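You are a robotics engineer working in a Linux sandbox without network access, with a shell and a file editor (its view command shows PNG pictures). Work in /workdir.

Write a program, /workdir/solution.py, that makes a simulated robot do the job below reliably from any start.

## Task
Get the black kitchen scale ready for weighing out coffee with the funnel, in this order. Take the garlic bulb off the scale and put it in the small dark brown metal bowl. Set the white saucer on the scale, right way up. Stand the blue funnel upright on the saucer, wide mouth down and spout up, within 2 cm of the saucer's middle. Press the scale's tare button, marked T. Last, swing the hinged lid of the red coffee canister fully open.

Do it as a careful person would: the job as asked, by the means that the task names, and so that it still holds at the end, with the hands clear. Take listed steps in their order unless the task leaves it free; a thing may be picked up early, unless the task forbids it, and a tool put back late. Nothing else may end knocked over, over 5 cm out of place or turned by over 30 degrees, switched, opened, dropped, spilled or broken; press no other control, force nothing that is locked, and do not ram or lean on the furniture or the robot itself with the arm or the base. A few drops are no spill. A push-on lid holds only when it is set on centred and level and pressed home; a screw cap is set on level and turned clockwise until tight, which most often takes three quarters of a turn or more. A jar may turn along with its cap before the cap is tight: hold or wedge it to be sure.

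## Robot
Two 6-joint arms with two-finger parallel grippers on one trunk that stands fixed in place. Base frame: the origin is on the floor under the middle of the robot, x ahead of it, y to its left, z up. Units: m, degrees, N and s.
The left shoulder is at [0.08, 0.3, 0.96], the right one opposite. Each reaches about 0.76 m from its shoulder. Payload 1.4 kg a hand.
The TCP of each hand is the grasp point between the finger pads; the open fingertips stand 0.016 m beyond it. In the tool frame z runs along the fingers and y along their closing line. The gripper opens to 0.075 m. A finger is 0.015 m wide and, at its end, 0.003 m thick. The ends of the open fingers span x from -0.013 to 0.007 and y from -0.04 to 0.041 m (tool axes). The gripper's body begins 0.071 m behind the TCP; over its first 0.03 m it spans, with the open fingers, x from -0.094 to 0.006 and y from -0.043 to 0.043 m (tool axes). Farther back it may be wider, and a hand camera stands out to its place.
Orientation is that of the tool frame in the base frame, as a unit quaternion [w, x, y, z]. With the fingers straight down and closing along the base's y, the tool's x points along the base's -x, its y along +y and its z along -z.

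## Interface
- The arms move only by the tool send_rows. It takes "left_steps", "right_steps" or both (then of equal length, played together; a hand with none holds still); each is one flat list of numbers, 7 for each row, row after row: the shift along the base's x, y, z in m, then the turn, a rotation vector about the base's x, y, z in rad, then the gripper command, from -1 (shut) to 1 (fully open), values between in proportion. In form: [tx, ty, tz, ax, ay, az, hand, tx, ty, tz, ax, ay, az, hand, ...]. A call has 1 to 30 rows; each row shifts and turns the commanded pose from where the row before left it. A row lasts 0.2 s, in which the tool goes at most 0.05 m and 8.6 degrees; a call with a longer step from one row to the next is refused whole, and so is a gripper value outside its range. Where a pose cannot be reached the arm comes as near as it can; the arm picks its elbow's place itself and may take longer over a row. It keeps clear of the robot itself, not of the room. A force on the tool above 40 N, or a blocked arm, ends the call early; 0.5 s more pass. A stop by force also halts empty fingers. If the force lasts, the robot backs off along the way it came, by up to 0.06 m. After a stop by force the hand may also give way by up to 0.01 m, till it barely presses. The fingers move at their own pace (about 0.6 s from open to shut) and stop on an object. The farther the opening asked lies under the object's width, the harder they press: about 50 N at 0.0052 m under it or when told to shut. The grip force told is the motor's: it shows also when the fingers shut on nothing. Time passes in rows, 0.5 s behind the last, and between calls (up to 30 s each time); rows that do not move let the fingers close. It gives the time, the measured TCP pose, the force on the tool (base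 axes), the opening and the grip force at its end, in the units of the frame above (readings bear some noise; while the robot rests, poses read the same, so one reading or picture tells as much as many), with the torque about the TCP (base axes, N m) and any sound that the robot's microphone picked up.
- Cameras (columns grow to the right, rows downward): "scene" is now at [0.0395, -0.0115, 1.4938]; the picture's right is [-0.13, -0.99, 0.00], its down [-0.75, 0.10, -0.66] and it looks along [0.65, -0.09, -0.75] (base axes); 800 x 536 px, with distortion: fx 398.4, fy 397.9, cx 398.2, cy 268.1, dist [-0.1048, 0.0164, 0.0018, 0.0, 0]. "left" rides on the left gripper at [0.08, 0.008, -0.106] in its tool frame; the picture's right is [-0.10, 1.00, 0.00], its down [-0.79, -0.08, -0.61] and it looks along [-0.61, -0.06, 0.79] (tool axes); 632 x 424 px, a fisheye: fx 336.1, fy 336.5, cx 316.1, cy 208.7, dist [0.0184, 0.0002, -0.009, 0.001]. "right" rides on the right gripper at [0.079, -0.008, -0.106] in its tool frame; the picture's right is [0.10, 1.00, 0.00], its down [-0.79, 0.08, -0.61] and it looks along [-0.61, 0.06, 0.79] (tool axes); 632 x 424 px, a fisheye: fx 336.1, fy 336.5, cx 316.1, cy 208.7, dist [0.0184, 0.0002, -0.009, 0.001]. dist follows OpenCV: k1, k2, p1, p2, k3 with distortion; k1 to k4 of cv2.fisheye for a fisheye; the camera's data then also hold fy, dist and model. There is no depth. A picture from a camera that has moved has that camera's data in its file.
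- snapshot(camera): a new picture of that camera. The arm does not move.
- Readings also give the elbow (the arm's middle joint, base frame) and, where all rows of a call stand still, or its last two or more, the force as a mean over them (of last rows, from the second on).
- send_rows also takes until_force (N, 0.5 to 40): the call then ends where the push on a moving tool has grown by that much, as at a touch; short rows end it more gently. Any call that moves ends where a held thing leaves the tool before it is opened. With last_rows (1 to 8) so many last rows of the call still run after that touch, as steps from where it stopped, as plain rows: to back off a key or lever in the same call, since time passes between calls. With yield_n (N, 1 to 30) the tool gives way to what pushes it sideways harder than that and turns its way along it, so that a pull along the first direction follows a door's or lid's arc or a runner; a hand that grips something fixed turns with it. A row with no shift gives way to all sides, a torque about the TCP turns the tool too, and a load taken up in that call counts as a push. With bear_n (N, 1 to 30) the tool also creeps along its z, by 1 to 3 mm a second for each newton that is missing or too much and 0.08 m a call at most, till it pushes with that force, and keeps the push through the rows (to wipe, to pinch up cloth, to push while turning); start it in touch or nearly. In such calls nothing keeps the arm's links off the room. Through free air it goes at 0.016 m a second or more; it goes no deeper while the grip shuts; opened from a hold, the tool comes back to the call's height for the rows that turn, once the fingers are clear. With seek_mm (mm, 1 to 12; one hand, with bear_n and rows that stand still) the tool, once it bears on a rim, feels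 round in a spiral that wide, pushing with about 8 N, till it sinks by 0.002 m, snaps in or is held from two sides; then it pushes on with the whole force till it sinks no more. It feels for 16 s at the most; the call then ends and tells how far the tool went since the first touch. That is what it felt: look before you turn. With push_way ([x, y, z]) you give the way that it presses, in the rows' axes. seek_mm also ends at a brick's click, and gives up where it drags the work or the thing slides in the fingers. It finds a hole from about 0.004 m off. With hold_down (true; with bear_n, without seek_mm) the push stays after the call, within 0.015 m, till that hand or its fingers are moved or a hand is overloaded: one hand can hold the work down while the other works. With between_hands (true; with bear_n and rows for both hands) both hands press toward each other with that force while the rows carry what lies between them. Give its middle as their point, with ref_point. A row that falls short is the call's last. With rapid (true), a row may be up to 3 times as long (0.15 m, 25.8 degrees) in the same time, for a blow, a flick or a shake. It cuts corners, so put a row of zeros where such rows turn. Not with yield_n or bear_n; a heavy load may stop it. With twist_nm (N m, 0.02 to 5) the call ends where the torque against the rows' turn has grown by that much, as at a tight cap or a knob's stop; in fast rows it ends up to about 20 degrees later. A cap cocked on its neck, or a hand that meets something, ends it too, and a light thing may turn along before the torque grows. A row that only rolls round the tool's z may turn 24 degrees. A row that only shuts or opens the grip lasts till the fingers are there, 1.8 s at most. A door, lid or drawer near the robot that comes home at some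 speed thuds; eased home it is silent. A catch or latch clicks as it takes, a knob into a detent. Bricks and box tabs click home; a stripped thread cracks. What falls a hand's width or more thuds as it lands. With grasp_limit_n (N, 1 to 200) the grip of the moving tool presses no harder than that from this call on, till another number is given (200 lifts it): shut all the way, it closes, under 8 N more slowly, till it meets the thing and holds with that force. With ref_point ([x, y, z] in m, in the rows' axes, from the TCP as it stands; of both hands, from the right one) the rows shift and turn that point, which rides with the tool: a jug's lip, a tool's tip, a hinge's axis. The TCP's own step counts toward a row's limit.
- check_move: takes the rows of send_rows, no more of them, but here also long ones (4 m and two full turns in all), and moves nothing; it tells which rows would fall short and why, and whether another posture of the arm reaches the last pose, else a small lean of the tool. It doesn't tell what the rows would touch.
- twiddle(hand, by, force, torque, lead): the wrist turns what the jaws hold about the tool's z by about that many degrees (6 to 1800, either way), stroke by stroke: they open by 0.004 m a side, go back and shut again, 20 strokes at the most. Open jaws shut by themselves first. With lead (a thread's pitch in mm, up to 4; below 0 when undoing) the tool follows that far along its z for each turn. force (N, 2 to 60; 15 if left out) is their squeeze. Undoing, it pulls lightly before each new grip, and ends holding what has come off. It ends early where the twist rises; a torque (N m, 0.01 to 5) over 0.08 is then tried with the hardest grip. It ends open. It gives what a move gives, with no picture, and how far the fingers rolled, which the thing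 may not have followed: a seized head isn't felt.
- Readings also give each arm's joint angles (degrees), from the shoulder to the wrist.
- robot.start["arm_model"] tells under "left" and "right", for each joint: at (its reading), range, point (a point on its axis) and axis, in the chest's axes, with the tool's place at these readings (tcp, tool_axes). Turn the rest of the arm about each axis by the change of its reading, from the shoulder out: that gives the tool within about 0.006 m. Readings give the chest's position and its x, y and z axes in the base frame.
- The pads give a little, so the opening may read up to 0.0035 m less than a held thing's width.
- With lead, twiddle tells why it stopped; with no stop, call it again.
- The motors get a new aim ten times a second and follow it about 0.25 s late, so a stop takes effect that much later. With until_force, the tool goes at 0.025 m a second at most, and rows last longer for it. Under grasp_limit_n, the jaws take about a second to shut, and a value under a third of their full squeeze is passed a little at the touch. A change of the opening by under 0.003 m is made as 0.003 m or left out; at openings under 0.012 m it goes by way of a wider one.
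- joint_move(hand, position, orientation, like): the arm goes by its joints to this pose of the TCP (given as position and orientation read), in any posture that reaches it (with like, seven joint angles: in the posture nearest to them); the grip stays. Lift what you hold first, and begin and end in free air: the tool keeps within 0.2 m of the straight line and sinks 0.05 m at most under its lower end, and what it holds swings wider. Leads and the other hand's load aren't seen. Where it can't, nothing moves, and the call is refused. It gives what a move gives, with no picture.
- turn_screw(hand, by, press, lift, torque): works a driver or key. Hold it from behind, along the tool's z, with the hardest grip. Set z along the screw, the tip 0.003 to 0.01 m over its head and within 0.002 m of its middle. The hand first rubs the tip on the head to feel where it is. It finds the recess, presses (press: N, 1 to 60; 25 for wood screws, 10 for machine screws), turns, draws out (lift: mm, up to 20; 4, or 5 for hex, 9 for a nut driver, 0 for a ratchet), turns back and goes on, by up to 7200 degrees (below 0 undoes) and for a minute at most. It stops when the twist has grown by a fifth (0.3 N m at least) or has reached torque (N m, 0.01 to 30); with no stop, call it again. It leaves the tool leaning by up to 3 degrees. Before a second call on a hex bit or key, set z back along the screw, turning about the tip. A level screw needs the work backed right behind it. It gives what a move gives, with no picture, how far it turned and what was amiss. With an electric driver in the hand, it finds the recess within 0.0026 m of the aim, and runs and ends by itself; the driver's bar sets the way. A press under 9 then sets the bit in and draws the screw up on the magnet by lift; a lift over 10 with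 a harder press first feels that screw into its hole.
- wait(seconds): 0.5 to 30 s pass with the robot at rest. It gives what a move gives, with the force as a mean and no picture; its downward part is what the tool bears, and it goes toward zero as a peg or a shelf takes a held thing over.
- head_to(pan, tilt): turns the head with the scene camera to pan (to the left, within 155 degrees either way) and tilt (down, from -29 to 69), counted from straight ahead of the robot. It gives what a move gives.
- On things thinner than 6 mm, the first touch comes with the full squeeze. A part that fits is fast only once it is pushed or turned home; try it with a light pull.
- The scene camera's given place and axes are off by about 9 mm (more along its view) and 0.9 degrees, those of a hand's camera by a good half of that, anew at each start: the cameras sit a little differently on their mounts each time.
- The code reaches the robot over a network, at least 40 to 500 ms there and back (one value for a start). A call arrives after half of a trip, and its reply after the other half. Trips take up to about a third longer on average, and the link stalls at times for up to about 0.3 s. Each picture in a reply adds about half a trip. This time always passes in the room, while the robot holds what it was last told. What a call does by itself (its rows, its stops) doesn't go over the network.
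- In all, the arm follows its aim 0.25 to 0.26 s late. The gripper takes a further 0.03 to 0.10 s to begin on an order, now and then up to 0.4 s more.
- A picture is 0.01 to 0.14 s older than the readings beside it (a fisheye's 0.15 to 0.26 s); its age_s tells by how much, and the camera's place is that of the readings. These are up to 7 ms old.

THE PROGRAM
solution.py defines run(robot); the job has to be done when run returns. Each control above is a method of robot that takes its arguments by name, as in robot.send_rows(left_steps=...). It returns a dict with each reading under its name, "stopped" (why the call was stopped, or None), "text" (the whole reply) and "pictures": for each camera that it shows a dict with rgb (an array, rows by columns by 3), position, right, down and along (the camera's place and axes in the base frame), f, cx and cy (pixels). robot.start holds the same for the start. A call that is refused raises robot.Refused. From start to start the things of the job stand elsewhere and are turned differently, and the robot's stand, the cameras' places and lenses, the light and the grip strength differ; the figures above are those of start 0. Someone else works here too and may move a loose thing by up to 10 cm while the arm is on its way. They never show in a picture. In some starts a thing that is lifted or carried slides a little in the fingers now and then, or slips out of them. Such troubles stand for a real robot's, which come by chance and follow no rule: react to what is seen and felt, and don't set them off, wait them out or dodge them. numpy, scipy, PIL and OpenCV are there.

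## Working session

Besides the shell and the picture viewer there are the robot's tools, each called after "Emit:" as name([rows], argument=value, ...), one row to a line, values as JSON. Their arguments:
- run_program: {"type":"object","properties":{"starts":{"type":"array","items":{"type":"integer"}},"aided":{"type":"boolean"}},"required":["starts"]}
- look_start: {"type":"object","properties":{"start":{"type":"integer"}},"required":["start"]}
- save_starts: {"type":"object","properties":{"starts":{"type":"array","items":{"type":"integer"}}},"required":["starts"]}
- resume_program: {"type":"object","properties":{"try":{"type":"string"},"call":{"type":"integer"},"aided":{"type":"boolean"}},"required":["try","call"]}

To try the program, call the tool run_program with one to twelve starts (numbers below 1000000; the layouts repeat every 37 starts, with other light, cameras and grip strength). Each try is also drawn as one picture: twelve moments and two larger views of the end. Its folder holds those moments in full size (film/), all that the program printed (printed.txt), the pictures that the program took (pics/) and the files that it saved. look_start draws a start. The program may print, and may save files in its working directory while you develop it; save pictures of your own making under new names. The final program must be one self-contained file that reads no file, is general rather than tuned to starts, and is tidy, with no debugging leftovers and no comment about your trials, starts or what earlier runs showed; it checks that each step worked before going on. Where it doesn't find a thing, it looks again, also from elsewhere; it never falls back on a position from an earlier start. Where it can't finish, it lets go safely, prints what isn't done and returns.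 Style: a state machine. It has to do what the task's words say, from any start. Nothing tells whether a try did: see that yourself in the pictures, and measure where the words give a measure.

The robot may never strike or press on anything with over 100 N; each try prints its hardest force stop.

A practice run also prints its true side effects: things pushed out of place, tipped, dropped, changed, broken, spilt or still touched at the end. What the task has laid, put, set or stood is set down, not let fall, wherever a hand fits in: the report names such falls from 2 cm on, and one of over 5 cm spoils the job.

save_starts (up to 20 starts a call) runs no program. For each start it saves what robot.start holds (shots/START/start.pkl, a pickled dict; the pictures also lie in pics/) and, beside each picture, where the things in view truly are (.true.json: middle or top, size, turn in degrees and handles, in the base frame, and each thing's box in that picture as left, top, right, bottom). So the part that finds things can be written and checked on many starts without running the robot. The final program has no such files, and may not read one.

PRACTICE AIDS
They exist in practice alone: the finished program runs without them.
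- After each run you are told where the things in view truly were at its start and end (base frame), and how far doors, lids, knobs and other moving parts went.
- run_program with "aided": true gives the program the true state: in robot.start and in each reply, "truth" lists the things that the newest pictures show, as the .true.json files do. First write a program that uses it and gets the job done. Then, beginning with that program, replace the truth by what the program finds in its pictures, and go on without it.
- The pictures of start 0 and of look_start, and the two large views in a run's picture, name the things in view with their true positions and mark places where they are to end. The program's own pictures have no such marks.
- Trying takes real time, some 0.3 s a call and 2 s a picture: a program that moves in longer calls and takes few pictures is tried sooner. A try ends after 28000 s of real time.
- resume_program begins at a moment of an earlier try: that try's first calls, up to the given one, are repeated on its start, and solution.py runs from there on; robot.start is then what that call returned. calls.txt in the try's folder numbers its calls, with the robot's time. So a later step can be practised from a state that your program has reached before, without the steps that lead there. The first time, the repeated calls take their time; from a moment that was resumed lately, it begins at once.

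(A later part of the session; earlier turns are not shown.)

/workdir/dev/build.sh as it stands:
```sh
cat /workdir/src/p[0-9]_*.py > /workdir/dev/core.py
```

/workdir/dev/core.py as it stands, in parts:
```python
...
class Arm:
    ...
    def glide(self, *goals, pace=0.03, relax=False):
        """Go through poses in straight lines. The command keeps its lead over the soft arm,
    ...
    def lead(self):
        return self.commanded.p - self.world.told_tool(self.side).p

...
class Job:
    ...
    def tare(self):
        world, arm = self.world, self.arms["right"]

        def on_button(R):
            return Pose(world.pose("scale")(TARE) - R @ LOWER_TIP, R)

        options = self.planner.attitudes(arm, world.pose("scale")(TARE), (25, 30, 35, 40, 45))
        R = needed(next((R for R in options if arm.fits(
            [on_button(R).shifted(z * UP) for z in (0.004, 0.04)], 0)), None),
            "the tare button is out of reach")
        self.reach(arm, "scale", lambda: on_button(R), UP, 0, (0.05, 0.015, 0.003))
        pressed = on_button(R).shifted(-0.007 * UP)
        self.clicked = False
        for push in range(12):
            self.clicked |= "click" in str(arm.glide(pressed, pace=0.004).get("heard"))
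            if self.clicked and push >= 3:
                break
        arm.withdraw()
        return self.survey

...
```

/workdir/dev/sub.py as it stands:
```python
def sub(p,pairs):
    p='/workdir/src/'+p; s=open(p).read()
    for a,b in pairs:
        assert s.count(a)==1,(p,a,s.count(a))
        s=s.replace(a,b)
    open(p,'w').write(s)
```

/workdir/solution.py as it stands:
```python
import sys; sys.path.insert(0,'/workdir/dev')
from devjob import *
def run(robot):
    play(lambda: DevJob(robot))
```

View /workdir/runs/032_start10/film.png

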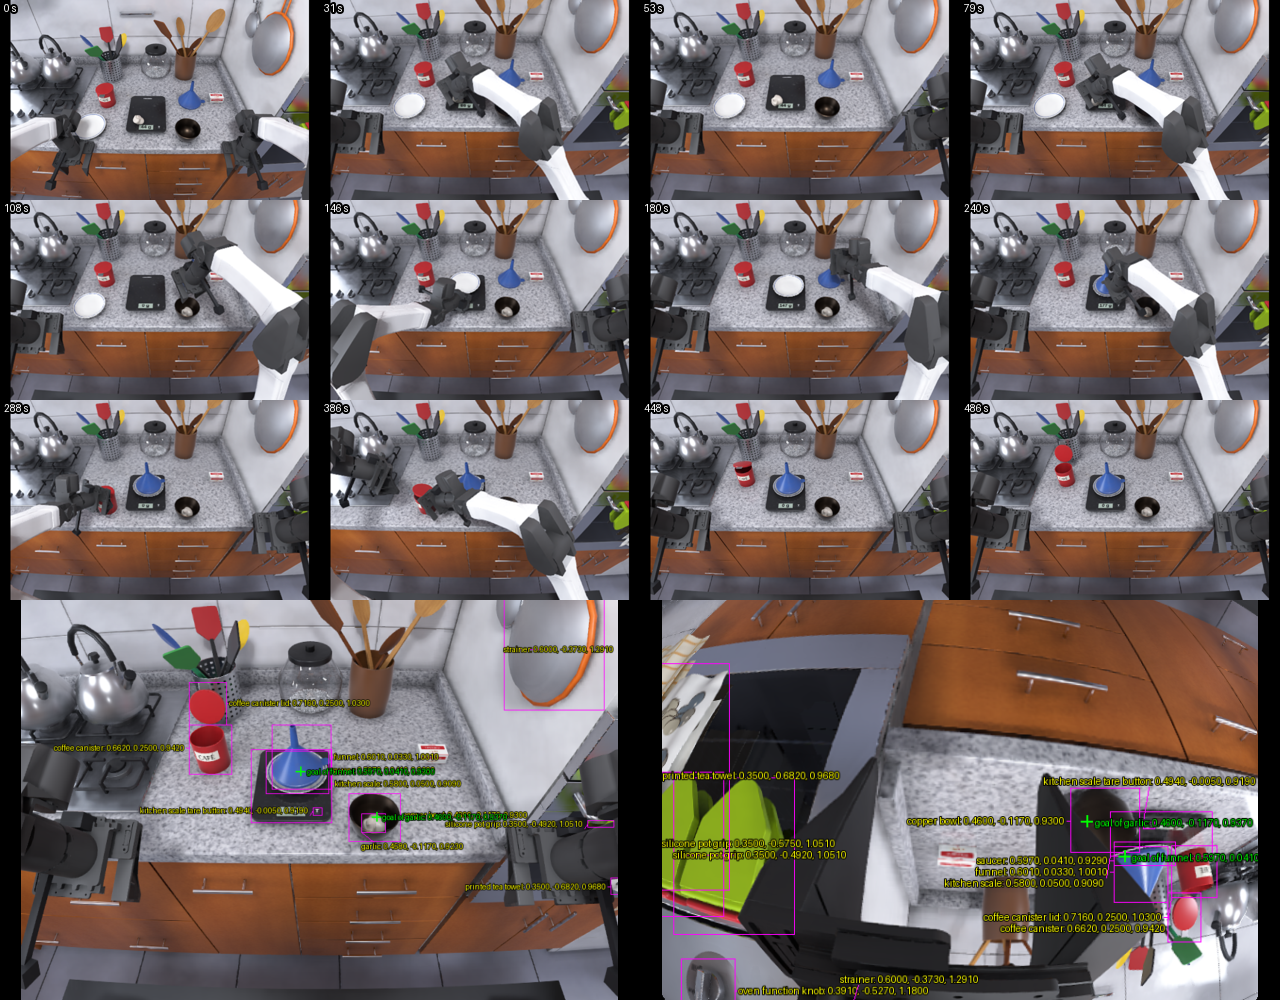

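```bash
cd /workdir/dev && python3 - <<'E'
from sub import sub
sub('p5_job.py',[
('''        for push in range(12):
            self.clicked |= "click" in str(arm.glide(pressed, pace=0.004).get("heard"))
            if self.clicked and push >= 3:
                break
''','''        for _ in range(12):
            self.clicked |= "click" in str(arm.glide(pressed, pace=0.004).get("heard"))
            if self.clicked and arm.lead()[2] < -0.022:
                break
'''),
])
E
sh build.sh; cat > lint.py <<'E'
import ast,sys,re,collections
src=open(sys.argv[1]).read(); tree=ast.parse(src)
for i,l in enumerate(src.split('\n'),1):
    if len(l)>100 or l!=l.rstrip(): print('line',i,len(l))
words=collections.Counter(re.findall(r'[A-Za-z_]\w*',src))
for node in ast.walk(tree):
    names=[]
    if isinstance(node,(ast.FunctionDef,ast.ClassDef)): names=[node.name]
    elif isinstance(node,ast.Name) and isinstance(node.ctx,ast.Store): names=[node.id]
    elif isinstance(node,ast.Attribute) and isinstance(node.ctx,ast.Store): names=[node.attr]
    elif isinstance(node,ast.alias): names=[node.asname or node.name]
    elif isinstance(node,ast.arg): names=[node.arg]
    for n in names:
        if words[n]<2 and not n.startswith('_'): print('once',n)
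for f in ast.walk(tree):
    if isinstance(f,ast.FunctionDef):
        st={n.id for n in ast.walk(f) if isinstance(n,ast.Name) and isinstance(n.ctx,ast.Store)}|{a.arg for a in f.args.args}
        ld={n.id for n in ast.walk(f) if isinstance(n,ast.Name) and isinstance(n.ctx,ast.Load)}
        if st-ld-{'_','self'}: print('unused in',f.name,st-ld-{'_','self'})
print(len(src.split('\n')),'lines')
E
python3 lint.py core.py; python3 -m pyflakes core.py 2>&1 | head; grep -n -i -E "open\(|truth|debug|pickle|start [0-9]" core.py; cp core.py ../solution.py; grep -h -c "heard click" ../runs/03[12]*/debug.txt | tr '\n' ' '
```

```text
unused in outline {'step'}
1669 lines
python3.13: No module named pyflakes
1355:    def lid_open(self):
2 1 1 0 1 1 1 1 1 1 2 1 2 1 1 2 
```

Emit:
run_program(starts=[1001,1002,1003,1004,1005,1006,1007,1008,1009,1010])

```text
start 1001: the program ran to its end; ended at 428 s after 337 calls; force stops 0; side effects: none; picture: runs/033_start1001/film.png
truly, at the start (base frame, m): garlic middle [0.632, 0.006, 0.936], turned -103.0 degrees; copper bowl middle [0.453, -0.265, 0.93], turned -108.0 degrees; saucer middle [0.46, 0.276, 0.911], turned -4.0 degrees; kitchen scale pan top [0.598, 0.0, 0.918], turned -90.0 degrees; funnel middle [0.629, -0.199, 0.962], turned -90.0 degrees; kitchen scale tare button middle [0.494, -0.055, 0.919], slid to -0.0 (shut 0.0, open 0.002); coffee canister lid middle [0.658, 0.2, 0.989], turned to -0.0 degrees (shut 0.0, open 105.0); silicone pot grip middle [0.35, -0.542, 1.051], turned -90.0 degrees; front right gas knob middle [0.56, 0.55, 0.919], turned to 0.0 degrees (shut 0.0, open 180.0); coffee canister middle [0.66, 0.2, 0.942], turned -90.0 degrees; matches box middle [0.68, -0.34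, 0.915], turned -90.0 degrees; utensil unit top drawer middle [0.644, -0.215, 0.719], slid to 0.0 (shut 0.0, open 0.43); back right gas knob middle [0.56, 0.613, 0.919], turned to 0.0 degrees (shut 0.0, open 180.0); kitchen scale middle [0.58, 0.0, 0.909], turned -90.0 degrees
truly, at the end (base frame, m): garlic middle [0.447, -0.269, 0.924], turned -136.0 degrees; copper bowl middle [0.453, -0.265, 0.93], turned -108.0 degrees; saucer middle [0.597, -0.005, 0.929], turned -23.0 degrees; funnel middle [0.601, -0.013, 1.001], turned -74.0 degrees; kitchen scale tare button middle [0.494, -0.055, 0.919], slid to -0.0 (shut 0.0, open 0.002); coffee canister lid middle [0.714, 0.197, 1.03], turned to 105.0 degrees (shut 0.0, open 105.0); silicone pot grip middle [0.35, -0.542, 1.051], turned -90.0 degrees; silicone pot grip middle [0.35, -0.626, 1.051], turned -90.0 degrees; oven function knob middle [0.391, -0.577, 1.18], turned to 0.0 degrees (shut 0.0, open 120.0); front right gas knob middle [0.56, 0.55, 0.919], turned to 0.0 degrees (shut 0.0, open 180.0); strainer middle [0.6, -0.423, 1.291], turned -90.0 degrees; coffee canister middle [0.659, 0.198, 0.942], turned -91.0 degrees
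truly, parts that move: kitchen scale tare button slides from 0 (shut) to 2 (open) mm: -0 at the start, -0 to 2 on the way, -0 at the end; coffee canister lid turns from 0 (shut) to 105 (open) degrees: -0 at the start, -0 to 105 on the way, 105 at the end; front right gas knob turns from 0 (shut) to 180 (open) degrees: 0 at the start, 0 to 0 on the way, 0 at the end; utensil unit top drawer slides from 0 (shut) to 430 (open) mm: 0 at the start, 0 to 0 on the way, 0 at the end; back right gas knob turns from 0 (shut) to 180 (open) degrees: 0 at the start, 0 to 0 on the way, 0 at the end; oven function knob turns from 0 (shut) to 120 (open) degrees: 0 at the start, 0 to 0 on the way, 0 at the end; back middle gas knob turns from 0 (shut) to 180 (open) degrees: 0 at the start, 0 to 0 on the way, 0 at the end; kettle whistle turns from 0 (shut) to 70 (open) degrees: -0 at the start, -0 to -0 on the way, -0 at the end
The scale is ready and the canister is open.

start 1002: the program ran to its end; ended at 425 s after 334 calls; force stops 0; side effects: none; picture: runs/033_start1002/film.png
truly, at the start (base frame, m): garlic middle [0.599, -0.031, 0.936], turned -111.0 degrees; copper bowl middle [0.461, -0.217, 0.93], turned -80.0 degrees; saucer middle [0.473, 0.205, 0.911], turned -27.0 degrees; kitchen scale pan top [0.598, -0.05, 0.918], turned -90.0 degrees; funnel middle [0.618, -0.231, 0.962], turned -90.0 degrees; kitchen scale tare button middle [0.494, -0.105, 0.919], slid to -0.0 (shut 0.0, open 0.002); coffee canister lid middle [0.658, 0.15, 0.989], turned to -0.0 degrees (shut 0.0, open 105.0); front right gas knob middle [0.56, 0.5, 0.919], turned to 0.0 degrees (shut 0.0, open 180.0); back right gas knob middle [0.56, 0.563, 0.919], turned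 to 0.0 degrees (shut 0.0, open 180.0); kitchen scale middle [0.58, -0.05, 0.909], turned -90.0 degrees; utensil unit top drawer middle [0.644, -0.265, 0.719], slid to 0.0 (shut 0.0, open 0.43); matches box middle [0.68, -0.39, 0.915], turned -90.0 degrees; coffee canister middle [0.66, 0.15, 0.942], turned -90.0 degrees; back middle gas knob middle [0.56, 0.625, 0.919], turned to 0.0 degrees (shut 0.0, open 180.0)
truly, at the end (base frame, m): garlic middle [0.456, -0.222, 0.924], turned -129.0 degrees; copper bowl middle [0.461, -0.217, 0.93], turned -79.0 degrees; saucer middle [0.606, -0.058, 0.929], turned -48.0 degrees; funnel middle [0.609, -0.068, 1.001], turned -76.0 degrees; kitchen scale tare button middle [0.494, -0.105, 0.919], slid to -0.0 (shut 0.0, open 0.002); coffee canister lid middle [0.716, 0.143, 1.03], turned to 105.0 degrees (shut 0.0, open 105.0); silicone pot grip middle [0.35, -0.592, 1.051], turned -90.0 degrees; oven function knob middle [0.391, -0.628, 1.18], turned to 0.0 degrees (shut 0.0, open 120.0); silicone pot grip middle [0.35, -0.676, 1.051], turned -90.0 degrees; front right gas knob middle [0.56, 0.5, 0.919], turned to 0.0 degrees (shut 0.0, open 180.0); back right gas knob middle [0.56, 0.563, 0.919], turned to 0.0 degrees (shut 0.0, open 180.0)
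truly, parts that move: kitchen scale tare button slides from 0 (shut) to 2 (open) mm: -0 at the start, -0 to 2 on the way, -0 at the end; coffee canister lid turns from 0 (shut) to 105 (open) degrees: -0 at the start, -0 to 105 on the way, 105 at the end; front right gas knob turns from 0 (shut) to 180 (open) degrees: 0 at the start, 0 to 0 on the way, 0 at the end; back right gas knob turns from 0 (shut) to 180 (open) degrees: 0 at the start, 0 to 0 on the way, 0 at the end; utensil unit top drawer slides from 0 (shut) to 430 (open) mm: 0 at the start, 0 to 0 on the way, 0 at the end; back middle gas knob turns from 0 (shut) to 180 (open) degrees: 0 at the start, 0 to 0 on the way, 0 at the end; oven function knob turns from 0 (shut) to 120 (open) degrees: 0 at the start, 0 to 0 on the way, 0 at the end; kettle whistle turns from 0 (shut) to 70 (open) degrees: -0 at the start, -0 to -0 on the way, -0 at the end
The scale is ready and the canister is open.

start 1003: the program ran to its end; ended at 414 s after 331 calls; force stops 0; side effects: none; picture: runs/033_start1003/film.png
truly, at the start (base frame, m): garlic middle [0.559, 0.024, 0.936], turned -76.0 degrees; copper bowl middle [0.501, -0.187, 0.93], turned 1.0 degrees; saucer middle [0.526, 0.243, 0.911], turned 99.0 degrees; kitchen scale pan top [0.598, 0.05, 0.918], turned -90.0 degrees; funnel middle [0.623, -0.161, 0.962], turned -90.0 degrees; kitchen scale tare button middle [0.494, -0.005, 0.919], slid to -0.0 (shut 0.0, open 0.002); coffee canister lid middle [0.658, 0.25, 0.989], turned to -0.0 degrees (shut 0.0, open 105.0); silicone pot grip middle [0.35, -0.492, 1.051], turned -90.0 degrees; silicone pot grip middle [0.35, -0.575, 1.051], turned -90.0 degrees; coffee canister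 middle [0.66, 0.25, 0.942], turned -90.0 degrees; kitchen scale middle [0.58, 0.05, 0.909], turned -90.0 degrees; matches box middle [0.68, -0.29, 0.915], turned -90.0 degrees; oven function knob middle [0.391, -0.527, 1.18], turned to 0.0 degrees (shut 0.0, open 120.0); front right gas knob middle [0.56, 0.6, 0.919], turned to 0.0 degrees (shut 0.0, open 180.0); printed tea towel middle [0.35, -0.682, 0.968], its own corners [[0.34, -0.624, 0.824], [0.345, -0.733, 0.823], [0.353, -0.736, 0.862], [0.359, -0.625, 0.859]], 6% lying open; utensil unit top drawer middle [0.644, -0.165, 0.719], slid to 0.0 (shut 0.0, open 0.43)
truly, at the end (base frame, m): garlic middle [0.503, -0.189, 0.924], turned -94.0 degrees; copper bowl middle [0.501, -0.187, 0.93], turned 4.0 degrees; saucer middle [0.598, 0.045, 0.929], turned 83.0 degrees; kitchen scale pan top [0.598, 0.05, 0.918], turned -90.0 degrees; funnel middle [0.597, 0.038, 1.001], turned -104.0 degrees; kitchen scale tare button middle [0.494, -0.005, 0.919], slid to -0.0 (shut 0.0, open 0.002); coffee canister lid middle [0.714, 0.249, 1.03], turned to 105.0 degrees (shut 0.0, open 105.0); silicone pot grip middle [0.35, -0.492, 1.051], turned -90.0 degrees; silicone pot grip middle [0.35, -0.575, 1.051], turned -90.0 degrees; oven function knob middle [0.391, -0.527, 1.18], turned to 0.0 degrees (shut 0.0, open 120.0); printed tea towel middle [0.35, -0.682, 0.968], its own corners [[0.34, -0.624, 0.824], [0.345, -0.733, 0.823], [0.353, -0.736, 0.862], [0.359, -0.625, 0.859]], 6% lying open; strainer middle [0.6, -0.373, 1.291], turned -90.0 degrees; coffee canister middle [0.66, 0.249, 0.942], turned -91.0 degrees
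truly, parts that move: kitchen scale tare button slides from 0 (shut) to 2 (open) mm: -0 at the start, -0 to 2 on the way, -0 at the end; coffee canister lid turns from 0 (shut) to 105 (open) degrees: -0 at the start, -0 to 105 on the way, 105 at the end; oven function knob turns from 0 (shut) to 120 (open) degrees: 0 at the start, 0 to 0 on the way, 0 at the end; front right gas knob turns from 0 (shut) to 180 (open) degrees: 0 at the start, 0 to 0 on the way, 0 at the end; utensil unit top drawer slides from 0 (shut) to 430 (open) mm: 0 at the start, 0 to 0 on the way, 0 at the end; oven door turns from 0 (shut) to 88 (open) degrees: -0 at the start, -0 to -0 on the way, -0 at the end; utensil unit second drawer slides from 0 (shut) to 430 (open) mm: 0 at the start, 0 to 0 on the way, 0 at the end; back right gas knob turns from 0 (shut) to 180 (open) degrees: 0 at the start, 0 to 0 on the way, 0 at the end
The scale is ready and the canister is open.

start 1004: the program ran to its end; ended at 465 s after 327 calls; force stops 0; side effects: none; picture: runs/033_start1004/film.png
truly, at the start (base frame, m): garlic middle [0.574, -0.034, 0.936], turned -8.0 degrees; copper bowl middle [0.454, -0.242, 0.93], turned 63.0 degrees; saucer middle [0.488, 0.199, 0.911], turned -39.0 degrees; kitchen scale pan top [0.598, 0.0, 0.918], turned -90.0 degrees; funnel middle [0.662, -0.174, 0.962], turned -90.0 degrees; kitchen scale tare button middle [0.494, -0.055, 0.919], slid to -0.0 (shut 0.0, open 0.002); coffee canister lid middle [0.658, 0.2, 0.989], turned to -0.0 degrees (shut 0.0, open 105.0); silicone pot grip middle [0.35, -0.542, 1.051], turned -90.0 degrees; front right gas knob middle [0.56, 0.55, 0.919], turned to 0.0 degrees (shut 0.0, open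 180.0); coffee canister middle [0.66, 0.2, 0.942], turned -90.0 degrees; matches box middle [0.68, -0.34, 0.915], turned -90.0 degrees; utensil unit top drawer middle [0.644, -0.215, 0.719], slid to 0.0 (shut 0.0, open 0.43); back right gas knob middle [0.56, 0.613, 0.919], turned to 0.0 degrees (shut 0.0, open 180.0); kitchen scale middle [0.58, 0.0, 0.909], turned -90.0 degrees; printed tea towel middle [0.35, -0.732, 0.968], its own corners [[0.34, -0.674, 0.824], [0.345, -0.783, 0.823], [0.353, -0.786, 0.862], [0.359, -0.675, 0.859]], 6% lying open
truly, at the end (base frame, m): garlic middle [0.456, -0.241, 0.924], turned -34.0 degrees; copper bowl middle [0.453, -0.243, 0.93], turned 64.0 degrees; saucer middle [0.597, -0.003, 0.929], turned -51.0 degrees; funnel middle [0.602, -0.01, 1.001], turned -74.0 degrees; kitchen scale tare button middle [0.494, -0.055, 0.919], slid to -0.0 (shut 0.0, open 0.002); coffee canister lid middle [0.716, 0.196, 1.03], turned to 105.0 degrees (shut 0.0, open 105.0); silicone pot grip middle [0.35, -0.542, 1.051], turned -90.0 degrees; oven function knob middle [0.391, -0.577, 1.18], turned to 0.0 degrees (shut 0.0, open 120.0); silicone pot grip middle [0.35, -0.626, 1.051], turned -90.0 degrees; front right gas knob middle [0.56, 0.55, 0.919], turned to 0.0 degrees (shut 0.0, open 180.0); strainer middle [0.6, -0.423, 1.291], turned -90.0 degrees
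truly, parts that move: kitchen scale tare button slides from 0 (shut) to 2 (open) mm: -0 at the start, -0 to 2 on the way, -0 at the end; coffee canister lid turns from 0 (shut) to 105 (open) degrees: -0 at the start, -0 to 105 on the way, 105 at the end; front right gas knob turns from 0 (shut) to 180 (open) degrees: 0 at the start, 0 to 0 on the way, 0 at the end; utensil unit top drawer slides from 0 (shut) to 430 (open) mm: 0 at the start, 0 to 0 on the way, 0 at the end; back right gas knob turns from 0 (shut) to 180 (open) degrees: 0 at the start, 0 to 0 on the way, 0 at the end; oven function knob turns from 0 (shut) to 120 (open) degrees: 0 at the start, 0 to 0 on the way, 0 at the end; utensil unit second drawer slides from 0 (shut) to 430 (open) mm: 0 at the start, 0 to 0 on the way, 0 at the end; kettle whistle turns from 0 (shut) to 70 (open) degrees: -0 at the start, -0 to -0 on the way, -0 at the end
The scale is ready and the canister is open.

start 1005: the program ran to its end; ended at 501 s after 335 calls; force stops 0; side effects: none; picture: runs/033_start1005/film.png
truly, at the start (base frame, m): garlic middle [0.61, 0.055, 0.936], turned 0.0 degrees; copper bowl middle [0.463, -0.261, 0.93], turned -22.0 degrees; saucer middle [0.501, 0.178, 0.911], turned -175.0 degrees; kitchen scale pan top [0.598, 0.0, 0.918], turned -90.0 degrees; funnel middle [0.622, -0.179, 0.962], turned -90.0 degrees; kitchen scale tare button middle [0.494, -0.055, 0.919], slid to -0.0 (shut 0.0, open 0.002); coffee canister lid middle [0.658, 0.2, 0.989], turned to -0.0 degrees (shut 0.0, open 105.0); silicone pot grip middle [0.35, -0.542, 1.051], turned -90.0 degrees; front right gas knob middle [0.56, 0.55, 0.919], turned to 0.0 degrees (shut 0.0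, open 180.0); coffee canister middle [0.66, 0.2, 0.942], turned -90.0 degrees; silicone pot grip middle [0.35, -0.626, 1.051], turned -90.0 degrees; matches box middle [0.68, -0.34, 0.915], turned -90.0 degrees; utensil unit top drawer middle [0.644, -0.215, 0.719], slid to 0.0 (shut 0.0, open 0.43); back right gas knob middle [0.56, 0.613, 0.919], turned to 0.0 degrees (shut 0.0, open 180.0); kitchen scale middle [0.58, 0.0, 0.909], turned -90.0 degrees; oven function knob middle [0.391, -0.577, 1.18], turned to 0.0 degrees (shut 0.0, open 120.0)
truly, at the end (base frame, m): garlic middle [0.464, -0.26, 0.923], turned -41.0 degrees; copper bowl middle [0.463, -0.261, 0.93], turned -23.0 degrees; saucer middle [0.597, -0.005, 0.929], turned 176.0 degrees; funnel middle [0.603, -0.016, 1.0], turned -74.0 degrees; kitchen scale tare button middle [0.494, -0.055, 0.919], slid to -0.0 (shut 0.0, open 0.002); coffee canister lid middle [0.717, 0.196, 1.03], turned to 105.0 degrees (shut 0.0, open 105.0); silicone pot grip middle [0.35, -0.542, 1.051], turned -90.0 degrees; oven function knob middle [0.391, -0.577, 1.18], turned to 0.0 degrees (shut 0.0, open 120.0); silicone pot grip middle [0.35, -0.626, 1.051], turned -90.0 degrees; front right gas knob middle [0.56, 0.55, 0.919], turned to 0.0 degrees (shut 0.0, open 180.0); strainer middle [0.6, -0.423, 1.291], turned -90.0 degrees; coffee canister middle [0.662, 0.198, 0.942], turned -93.0 degrees; printed tea towel middle [0.35, -0.732, 0.968], its own corners [[0.34, -0.674, 0.824], [0.345, -0.783, 0.823], [0.353, -0.786, 0.862], [0.359, -0.675, 0.859]], 6% lying open
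truly, parts that move: kitchen scale tare button slides from 0 (shut) to 2 (open) mm: -0 at the start, -0 to 2 on the way, -0 at the end; coffee canister lid turns from 0 (shut) to 105 (open) degrees: -0 at the start, -0 to 105 on the way, 105 at the end; front right gas knob turns from 0 (shut) to 180 (open) degrees: 0 at the start, 0 to 0 on the way, 0 at the end; utensil unit top drawer slides from 0 (shut) to 430 (open) mm: 0 at the start, 0 to 0 on the way, 0 at the end; back right gas knob turns from 0 (shut) to 180 (open) degrees: 0 at the start, 0 to 0 on the way, 0 at the end; oven function knob turns from 0 (shut) to 120 (open) degrees: 0 at the start, 0 to 0 on the way, 0 at the end; kettle whistle turns from 0 (shut) to 70 (open) degrees: -0 at the start, -0 to -0 on the way, -0 at the end
The scale is ready and the canister is open.

start 1006: the program ran to its end; ended at 421 s after 319 calls; force stops 0; side effects: none; picture: runs/033_start1006/film.png
truly, at the start (base frame, m): garlic middle [0.493, 0.042, 0.936], turned 162.0 degrees; copper bowl middle [0.369, -0.187, 0.93], turned -42.0 degrees; saucer middle [0.371, 0.219, 0.911], turned 108.0 degrees; kitchen scale pan top [0.498, 0.0, 0.918], turned -90.0 degrees; funnel middle [0.574, -0.219, 0.962], turned -90.0 degrees; kitchen scale tare button middle [0.394, -0.055, 0.919], slid to -0.0 (shut 0.0, open 0.002); coffee canister lid middle [0.558, 0.2, 0.989], turned to -0.0 degrees (shut 0.0, open 105.0); matches box middle [0.58, -0.34, 0.915], turned -90.0 degrees; strainer middle [0.5, -0.423, 1.291], turned -90.0 degrees; wooden spoon middle [0.747, -0.198, 1.05], turned -162.0 degrees; front right gas knob middle [0.46, 0.55, 0.919], turned to 0.0 degrees (shut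 0.0, open 180.0); back right gas knob middle [0.46, 0.612, 0.919], turned to 0.0 degrees (shut 0.0, open 180.0); tea strainer middle [0.67, -0.434, 1.279], turned -90.0 degrees; kitchen scale middle [0.48, 0.0, 0.909], turned -90.0 degrees; spoon crock middle [0.795, -0.2, 0.975], turned -90.0 degrees; back middle gas knob middle [0.46, 0.675, 0.919], turned to 0.0 degrees (shut 0.0, open 180.0)
truly, at the end (base frame, m): garlic middle [0.361, -0.187, 0.924], turned 138.0 degrees; copper bowl middle [0.369, -0.188, 0.93], turned -43.0 degrees; saucer middle [0.498, -0.001, 0.929], turned 91.0 degrees; funnel middle [0.503, -0.01, 1.001], turned -66.0 degrees; kitchen scale tare button middle [0.394, -0.055, 0.919], slid to -0.0 (shut 0.0, open 0.002); coffee canister lid middle [0.618, 0.198, 1.03], turned to 105.0 degrees (shut 0.0, open 105.0); silicone pot grip middle [0.25, -0.542, 1.051], turned -90.0 degrees; silicone pot grip middle [0.25, -0.626, 1.051], turned -90.0 degrees; coffee canister middle [0.563, 0.199, 0.942], turned -91.0 degrees; front right gas knob middle [0.46, 0.55, 0.919], turned to 0.0 degrees (shut 0.0, open 180.0); strainer middle [0.5, -0.423, 1.291], turned -90.0 degrees; matches box middle [0.58, -0.34, 0.915], turned -90.0 degrees; back right gas knob middle [0.46, 0.612, 0.919], turned to 0.0 degrees (shut 0.0, open 180.0); kitchen scale middle [0.48, 0.0, 0.909], turned -90.0 degrees; printed tea towel middle [0.25, -0.732, 0.968], its own corners [[0.24, -0.674, 0.824], [0.245, -0.783, 0.823], [0.253, -0.786, 0.862], [0.259, -0.675, 0.859]], 6% lying open
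truly, parts that move: kitchen scale tare button slides from 0 (shut) to 2 (open) mm: -0 at the start, -0 to 2 on the way, -0 at the end; coffee canister lid turns from 0 (shut) to 105 (open) degrees: -0 at the start, -0 to 105 on the way, 105 at the end; front right gas knob turns from 0 (shut) to 180 (open) degrees: 0 at the start, 0 to 0 on the way, 0 at the end; back right gas knob turns from 0 (shut) to 180 (open) degrees: 0 at the start, 0 to 0 on the way, 0 at the end; back middle gas knob turns from 0 (shut) to 180 (open) degrees: 0 at the start, 0 to 0 on the way, 0 at the end; utensil unit top drawer slides from 0 (shut) to 430 (open) mm: 0 at the start, 0 to 0 on the way, 0 at the end; oven function knob turns from 0 (shut) to 120 (open) degrees: 0 at the start, 0 to 0 on the way, 0 at the end; kettle whistle turns from 0 (shut) to 70 (open) degrees: -0 at the start, -0 to -0 on the way, -0 at the end
The scale is ready and the canister is open.

start 1007: the program ran to its end; ended at 399 s after 328 calls; force stops 0; side effects: none; picture: runs/033_start1007/film.png
truly, at the start (base frame, m): garlic middle [0.521, 0.062, 0.936], turned -27.0 degrees; copper bowl middle [0.413, -0.215, 0.93], turned 155.0 degrees; saucer middle [0.382, 0.211, 0.911], turned -15.0 degrees; kitchen scale pan top [0.498, 0.0, 0.918], turned -90.0 degrees; funnel middle [0.569, -0.214, 0.962], turned -90.0 degrees; kitchen scale tare button middle [0.394, -0.055, 0.919], slid to -0.0 (shut 0.0, open 0.002); coffee canister lid middle [0.558, 0.2, 0.989], turned to -0.0 degrees (shut 0.0, open 105.0); matches box middle [0.58, -0.34, 0.915], turned -90.0 degrees; wooden spoon middle [0.747, -0.198, 1.05], turned -162.0 degrees; strainer middle [0.5,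 -0.423, 1.291], turned -90.0 degrees; coffee canister middle [0.56, 0.2, 0.942], turned -90.0 degrees; front right gas knob middle [0.46, 0.55, 0.919], turned to 0.0 degrees (shut 0.0, open 180.0); kitchen scale middle [0.48, 0.0, 0.909], turned -90.0 degrees; spoon crock middle [0.795, -0.2, 0.975], turned -90.0 degrees; utensil unit top drawer middle [0.544, -0.215, 0.719], slid to 0.0 (shut 0.0, open 0.43); tea strainer middle [0.67, -0.434, 1.279], turned -90.0 degrees
truly, at the end (base frame, m): garlic middle [0.417, -0.217, 0.924], turned -55.0 degrees; copper bowl middle [0.412, -0.216, 0.93], turned 156.0 degrees; saucer middle [0.501, 0.002, 0.929], turned -31.0 degrees; kitchen scale pan top [0.498, 0.0, 0.918], turned -90.0 degrees; funnel middle [0.505, -0.008, 1.0], turned -66.0 degrees; kitchen scale tare button middle [0.394, -0.055, 0.919], slid to -0.0 (shut 0.0, open 0.002); coffee canister lid middle [0.618, 0.192, 1.03], turned to 105.0 degrees (shut 0.0, open 105.0); silicone pot grip middle [0.25, -0.542, 1.051], turned -90.0 degrees; silicone pot grip middle [0.25, -0.626, 1.051], turned -90.0 degrees; strainer middle [0.5, -0.423, 1.291], turned -90.0 degrees; coffee canister middle [0.564, 0.197, 0.942], turned -94.0 degrees; front right gas knob middle [0.46, 0.55, 0.919], turned to 0.0 degrees (shut 0.0, open 180.0); matches box middle [0.58, -0.34, 0.915], turned -90.0 degrees; kitchen scale middle [0.48, 0.0, 0.909], turned -90.0 degrees; back right gas knob middle [0.46, 0.612, 0.919], turned to 0.0 degrees (shut 0.0, open 180.0); printed tea towel middle [0.25, -0.732, 0.968], its own corners [[0.24, -0.674, 0.824], [0.245, -0.783, 0.823], [0.253, -0.786, 0.862], [0.259, -0.675, 0.859]], 6% lying open
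truly, parts that move: kitchen scale tare button slides from 0 (shut) to 2 (open) mm: -0 at the start, -0 to 2 on the way, -0 at the end; coffee canister lid turns from 0 (shut) to 105 (open) degrees: -0 at the start, -0 to 105 on the way, 105 at the end; front right gas knob turns from 0 (shut) to 180 (open) degrees: 0 at the start, 0 to 0 on the way, 0 at the end; utensil unit top drawer slides from 0 (shut) to 430 (open) mm: 0 at the start, 0 to 0 on the way, 0 at the end; oven function knob turns from 0 (shut) to 120 (open) degrees: 0 at the start, 0 to 0 on the way, 0 at the end; back right gas knob turns from 0 (shut) to 180 (open) degrees: 0 at the start, 0 to 0 on the way, 0 at the end; kettle whistle turns from 0 (shut) to 70 (open) degrees: -0 at the start, -0 to -0 on the way, -0 at the end
The scale is ready and the canister is open.

start 1008: the program ran to its end; ended at 502 s after 340 calls; force stops 0; side effects: none; picture: runs/033_start1008/film.png
truly, at the start (base frame, m): garlic middle [0.573, 0.042, 0.936], turned 177.0 degrees; copper bowl middle [0.496, -0.303, 0.93], turned -137.0 degrees; saucer middle [0.464, 0.183, 0.911], turned 12.0 degrees; kitchen scale pan top [0.598, 0.0, 0.918], turned -90.0 degrees; funnel middle [0.643, -0.171, 0.962], turned -90.0 degrees; kitchen scale tare button middle [0.494, -0.055, 0.919], slid to -0.0 (shut 0.0, open 0.002); coffee canister lid middle [0.658, 0.2, 0.989], turned to -0.0 degrees (shut 0.0, open 105.0); silicone pot grip middle [0.35, -0.542, 1.051], turned -90.0 degrees; front right gas knob middle [0.56, 0.55, 0.919], turned to 0.0 degrees (shut 0.0, open 180.0); coffee canister middle [0.66, 0.2, 0.942], turned -90.0 degrees; silicone pot grip middle [0.35, -0.626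, 1.051], turned -90.0 degrees; matches box middle [0.68, -0.34, 0.915], turned -90.0 degrees; utensil unit top drawer middle [0.644, -0.215, 0.719], slid to 0.0 (shut 0.0, open 0.43); back right gas knob middle [0.56, 0.613, 0.919], turned to 0.0 degrees (shut 0.0, open 180.0); kitchen scale middle [0.58, 0.0, 0.909], turned -90.0 degrees; oven function knob middle [0.391, -0.577, 1.18], turned to 0.0 degrees (shut 0.0, open 120.0)
truly, at the end (base frame, m): garlic middle [0.489, -0.3, 0.924], turned 149.0 degrees; copper bowl middle [0.496, -0.303, 0.93], turned -137.0 degrees; saucer middle [0.598, -0.002, 0.929], turned 3.0 degrees; funnel middle [0.602, -0.014, 1.0], turned -76.0 degrees; kitchen scale tare button middle [0.494, -0.055, 0.919], slid to -0.0 (shut 0.0, open 0.002); coffee canister lid middle [0.716, 0.2, 1.03], turned to 105.0 degrees (shut 0.0, open 105.0); silicone pot grip middle [0.35, -0.542, 1.051], turned -90.0 degrees; oven function knob middle [0.391, -0.577, 1.18], turned to 0.0 degrees (shut 0.0, open 120.0); silicone pot grip middle [0.35, -0.626, 1.051], turned -90.0 degrees; front right gas knob middle [0.56, 0.55, 0.919], turned to 0.0 degrees (shut 0.0, open 180.0); strainer middle [0.6, -0.423, 1.291], turned -90.0 degrees
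truly, parts that move: kitchen scale tare button slides from 0 (shut) to 2 (open) mm: -0 at the start, -0 to 2 on the way, -0 at the end; coffee canister lid turns from 0 (shut) to 105 (open) degrees: -0 at the start, -0 to 105 on the way, 105 at the end; front right gas knob turns from 0 (shut) to 180 (open) degrees: 0 at the start, 0 to 0 on the way, 0 at the end; utensil unit top drawer slides from 0 (shut) to 430 (open) mm: 0 at the start, 0 to 0 on the way, 0 at the end; back right gas knob turns from 0 (shut) to 180 (open) degrees: 0 at the start, 0 to 0 on the way, 0 at the end; oven function knob turns from 0 (shut) to 120 (open) degrees: 0 at the start, 0 to 0 on the way, 0 at the end; kettle whistle turns from 0 (shut) to 70 (open) degrees: -0 at the start, -0 to -0 on the way, -0 at the end
Setback: the saucer is not where it was.
The scale is ready and the canister is open.

start 1009: the program ran to its end; ended at 525 s after 337 calls; force stops 0; side effects: none; picture: runs/033_start1009/film.png
truly, at the start (base frame, m): garlic middle [0.524, 0.084, 0.936], turned 107.0 degrees; copper bowl middle [0.46, -0.117, 0.93], turned 57.0 degrees; saucer middle [0.498, 0.293, 0.911], turned -179.0 degrees; kitchen scale pan top [0.598, 0.05, 0.918], turned -90.0 degrees; funnel middle [0.67, -0.167, 0.962], turned -90.0 degrees; kitchen scale tare button middle [0.494, -0.005, 0.919], slid to -0.0 (shut 0.0, open 0.002); coffee canister lid middle [0.658, 0.25, 0.989], turned to -0.0 degrees (shut 0.0, open 105.0); silicone pot grip middle [0.35, -0.492, 1.051], turned -90.0 degrees; silicone pot grip middle [0.35, -0.575, 1.051], turned -90.0 degrees; coffee canister middle [0.66, 0.25, 0.942], turned -90.0 degrees; kitchen scale middle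 [0.58, 0.05, 0.909], turned -90.0 degrees; matches box middle [0.68, -0.29, 0.915], turned -90.0 degrees; oven function knob middle [0.391, -0.527, 1.18], turned to 0.0 degrees (shut 0.0, open 120.0); printed tea towel middle [0.35, -0.682, 0.968], its own corners [[0.34, -0.624, 0.824], [0.345, -0.733, 0.823], [0.353, -0.736, 0.862], [0.359, -0.625, 0.859]], 6% lying open; front right gas knob middle [0.56, 0.6, 0.919], turned to 0.0 degrees (shut 0.0, open 180.0); utensil unit top drawer middle [0.644, -0.165, 0.719], slid to 0.0 (shut 0.0, open 0.43)
truly, at the end (base frame, m): garlic middle [0.484, -0.157, 0.924], turned 84.0 degrees; copper bowl middle [0.485, -0.162, 0.93], turned 53.0 degrees; saucer middle [0.599, 0.044, 0.929], turned 159.0 degrees; funnel middle [0.601, 0.033, 1.0], turned -79.0 degrees; kitchen scale tare button middle [0.494, -0.005, 0.919], slid to -0.0 (shut 0.0, open 0.002); coffee canister lid middle [0.716, 0.245, 1.03], turned to 105.0 degrees (shut 0.0, open 105.0); silicone pot grip middle [0.35, -0.492, 1.051], turned -90.0 degrees; silicone pot grip middle [0.35, -0.575, 1.051], turned -90.0 degrees; oven function knob middle [0.391, -0.527, 1.18], turned to 0.0 degrees (shut 0.0, open 120.0); printed tea towel middle [0.35, -0.682, 0.968], its own corners [[0.34, -0.624, 0.824], [0.345, -0.733, 0.823], [0.353, -0.736, 0.862], [0.359, -0.625, 0.859]], 6% lying open; strainer middle [0.6, -0.373, 1.291], turned -90.0 degrees; coffee canister middle [0.662, 0.249, 0.942], turned -94.0 degrees; kitchen scale middle [0.58, 0.05, 0.909], turned -90.0 degrees
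truly, parts that move: kitchen scale tare button slides from 0 (shut) to 2 (open) mm: -0 at the start, -0 to 2 on the way, -0 at the end; coffee canister lid turns from 0 (shut) to 105 (open) degrees: -0 at the start, -0 to 105 on the way, 105 at the end; oven function knob turns from 0 (shut) to 120 (open) degrees: 0 at the start, 0 to 0 on the way, 0 at the end; front right gas knob turns from 0 (shut) to 180 (open) degrees: 0 at the start, 0 to 0 on the way, 0 at the end; utensil unit top drawer slides from 0 (shut) to 430 (open) mm: 0 at the start, 0 to 0 on the way, 0 at the end; oven door turns from 0 (shut) to 88 (open) degrees: -0 at the start, -0 to -0 on the way, -0 at the end; utensil unit second drawer slides from 0 (shut) to 430 (open) mm: 0 at the start, 0 to 0 on the way, 0 at the end; back right gas knob turns from 0 (shut) to 180 (open) degrees: 0 at the start, 0 to 0 on the way, 0 at the end
Setback: the bowl is not where it was.
The scale is ready and the canister is open.

start 1010: the program ran to its end; ended at 408 s after 318 calls; force stops 0; side effects: none; picture: runs/033_start1010/film.png
truly, at the start (base frame, m): garlic middle [0.591, -0.011, 0.936], turned -119.0 degrees; copper bowl middle [0.486, -0.272, 0.93], turned 157.0 degrees; saucer middle [0.48, 0.256, 0.911], turned -146.0 degrees; kitchen scale pan top [0.598, 0.0, 0.918], turned -90.0 degrees; funnel middle [0.658, -0.195, 0.962], turned -90.0 degrees; kitchen scale tare button middle [0.494, -0.055, 0.919], slid to -0.0 (shut 0.0, open 0.002); coffee canister lid middle [0.658, 0.2, 0.989], turned to -0.0 degrees (shut 0.0, open 105.0); front right gas knob middle [0.56, 0.55, 0.919], turned to 0.0 degrees (shut 0.0, open 180.0); coffee canister middle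 [0.66, 0.2, 0.942], turned -90.0 degrees; matches box middle [0.68, -0.34, 0.915], turned -90.0 degrees; utensil unit top drawer middle [0.644, -0.215, 0.719], slid to 0.0 (shut 0.0, open 0.43); back right gas knob middle [0.56, 0.613, 0.919], turned to 0.0 degrees (shut 0.0, open 180.0); kitchen scale middle [0.58, 0.0, 0.909], turned -90.0 degrees
truly, at the end (base frame, m): garlic middle [0.478, -0.277, 0.924], turned -141.0 degrees; copper bowl middle [0.486, -0.272, 0.93], turned 157.0 degrees; saucer middle [0.598, -0.004, 0.929], turned -166.0 degrees; funnel middle [0.602, -0.014, 1.0], turned -73.0 degrees; kitchen scale tare button middle [0.494, -0.055, 0.919], slid to -0.0 (shut 0.0, open 0.002); coffee canister lid middle [0.713, 0.196, 1.03], turned to 105.0 degrees (shut 0.0, open 105.0); silicone pot grip middle [0.35, -0.542, 1.051], turned -90.0 degrees; oven function knob middle [0.391, -0.577, 1.18], turned to 0.0 degrees (shut 0.0, open 120.0); silicone pot grip middle [0.35, -0.626, 1.051], turned -90.0 degrees; strainer middle [0.6, -0.423, 1.291], turned -90.0 degrees; front right gas knob middle [0.56, 0.55, 0.919], turned to 0.0 degrees (shut 0.0, open 180.0)
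truly, parts that move: kitchen scale tare button slides from 0 (shut) to 2 (open) mm: -0 at the start, -0 to 2 on the way, -0 at the end; coffee canister lid turns from 0 (shut) to 105 (open) degrees: -0 at the start, -0 to 105 on the way, 105 at the end; front right gas knob turns from 0 (shut) to 180 (open) degrees: 0 at the start, 0 to 0 on the way, 0 at the end; utensil unit top drawer slides from 0 (shut) to 430 (open) mm: 0 at the start, 0 to 0 on the way, 0 at the end; back right gas knob turns from 0 (shut) to 180 (open) degrees: 0 at the start, 0 to 0 on the way, 0 at the end; oven function knob turns from 0 (shut) to 120 (open) degrees: 0 at the start, 0 to 0 on the way, 0 at the end; utensil unit second drawer slides from 0 (shut) to 430 (open) mm: 0 at the start, 0 to 0 on the way, 0 at the end; back middle gas knob turns from 0 (shut) to 180 (open) degrees: 0 at the start, 0 to 0 on the way, 0 at the end
The scale is ready and the canister is open.
```

```bash
cd /workdir && ls runs/033_start1001 runs/033_start1001/film | head -40; ls runs/033_start1001/pics | tail -5; cat > dev/ends.py <<'E'
import sys,glob,os,cv2,numpy as np
tiles=[]
for d in sorted(glob.glob('/workdir/runs/'+sys.argv[1]+'*')):
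    f=sorted(glob.glob(d+'/pics/*scene*.png'))[-1]
    im=cv2.imread(f)[90:350,210:590]
    im=cv2.resize(im,None,fx=1.1,fy=1.1,interpolation=cv2.INTER_CUBIC)
    cv2.putText(im,os.path.basename(d)[9:],(4,18),0,0.6,(0,255,255),2); tiles.append(im)
while len(tiles)%4: tiles.append(np.zeros_like(tiles[0]))
cv2.imwrite('/workdir/pics/ends.png',np.vstack([np.hstack(tiles[i:i+4]) for i in range(0,len(tiles),4)]))
E
python3 dev/ends.py 033
```

```text
runs/033_start1001:
calls.txt
film
film.png
pics
printed.txt
solution.py

runs/033_start1001/film:
00_0s.png
01_25s.png
02_44s.png
03_77s.png
04_103s.png
05_123s.png
06_146s.png
07_181s.png
08_228s.png
09_315s.png
10_380s.png
11_428s.png
349_left.png
367_left.json
367_left.png
372_scene.json
372_scene.png
```

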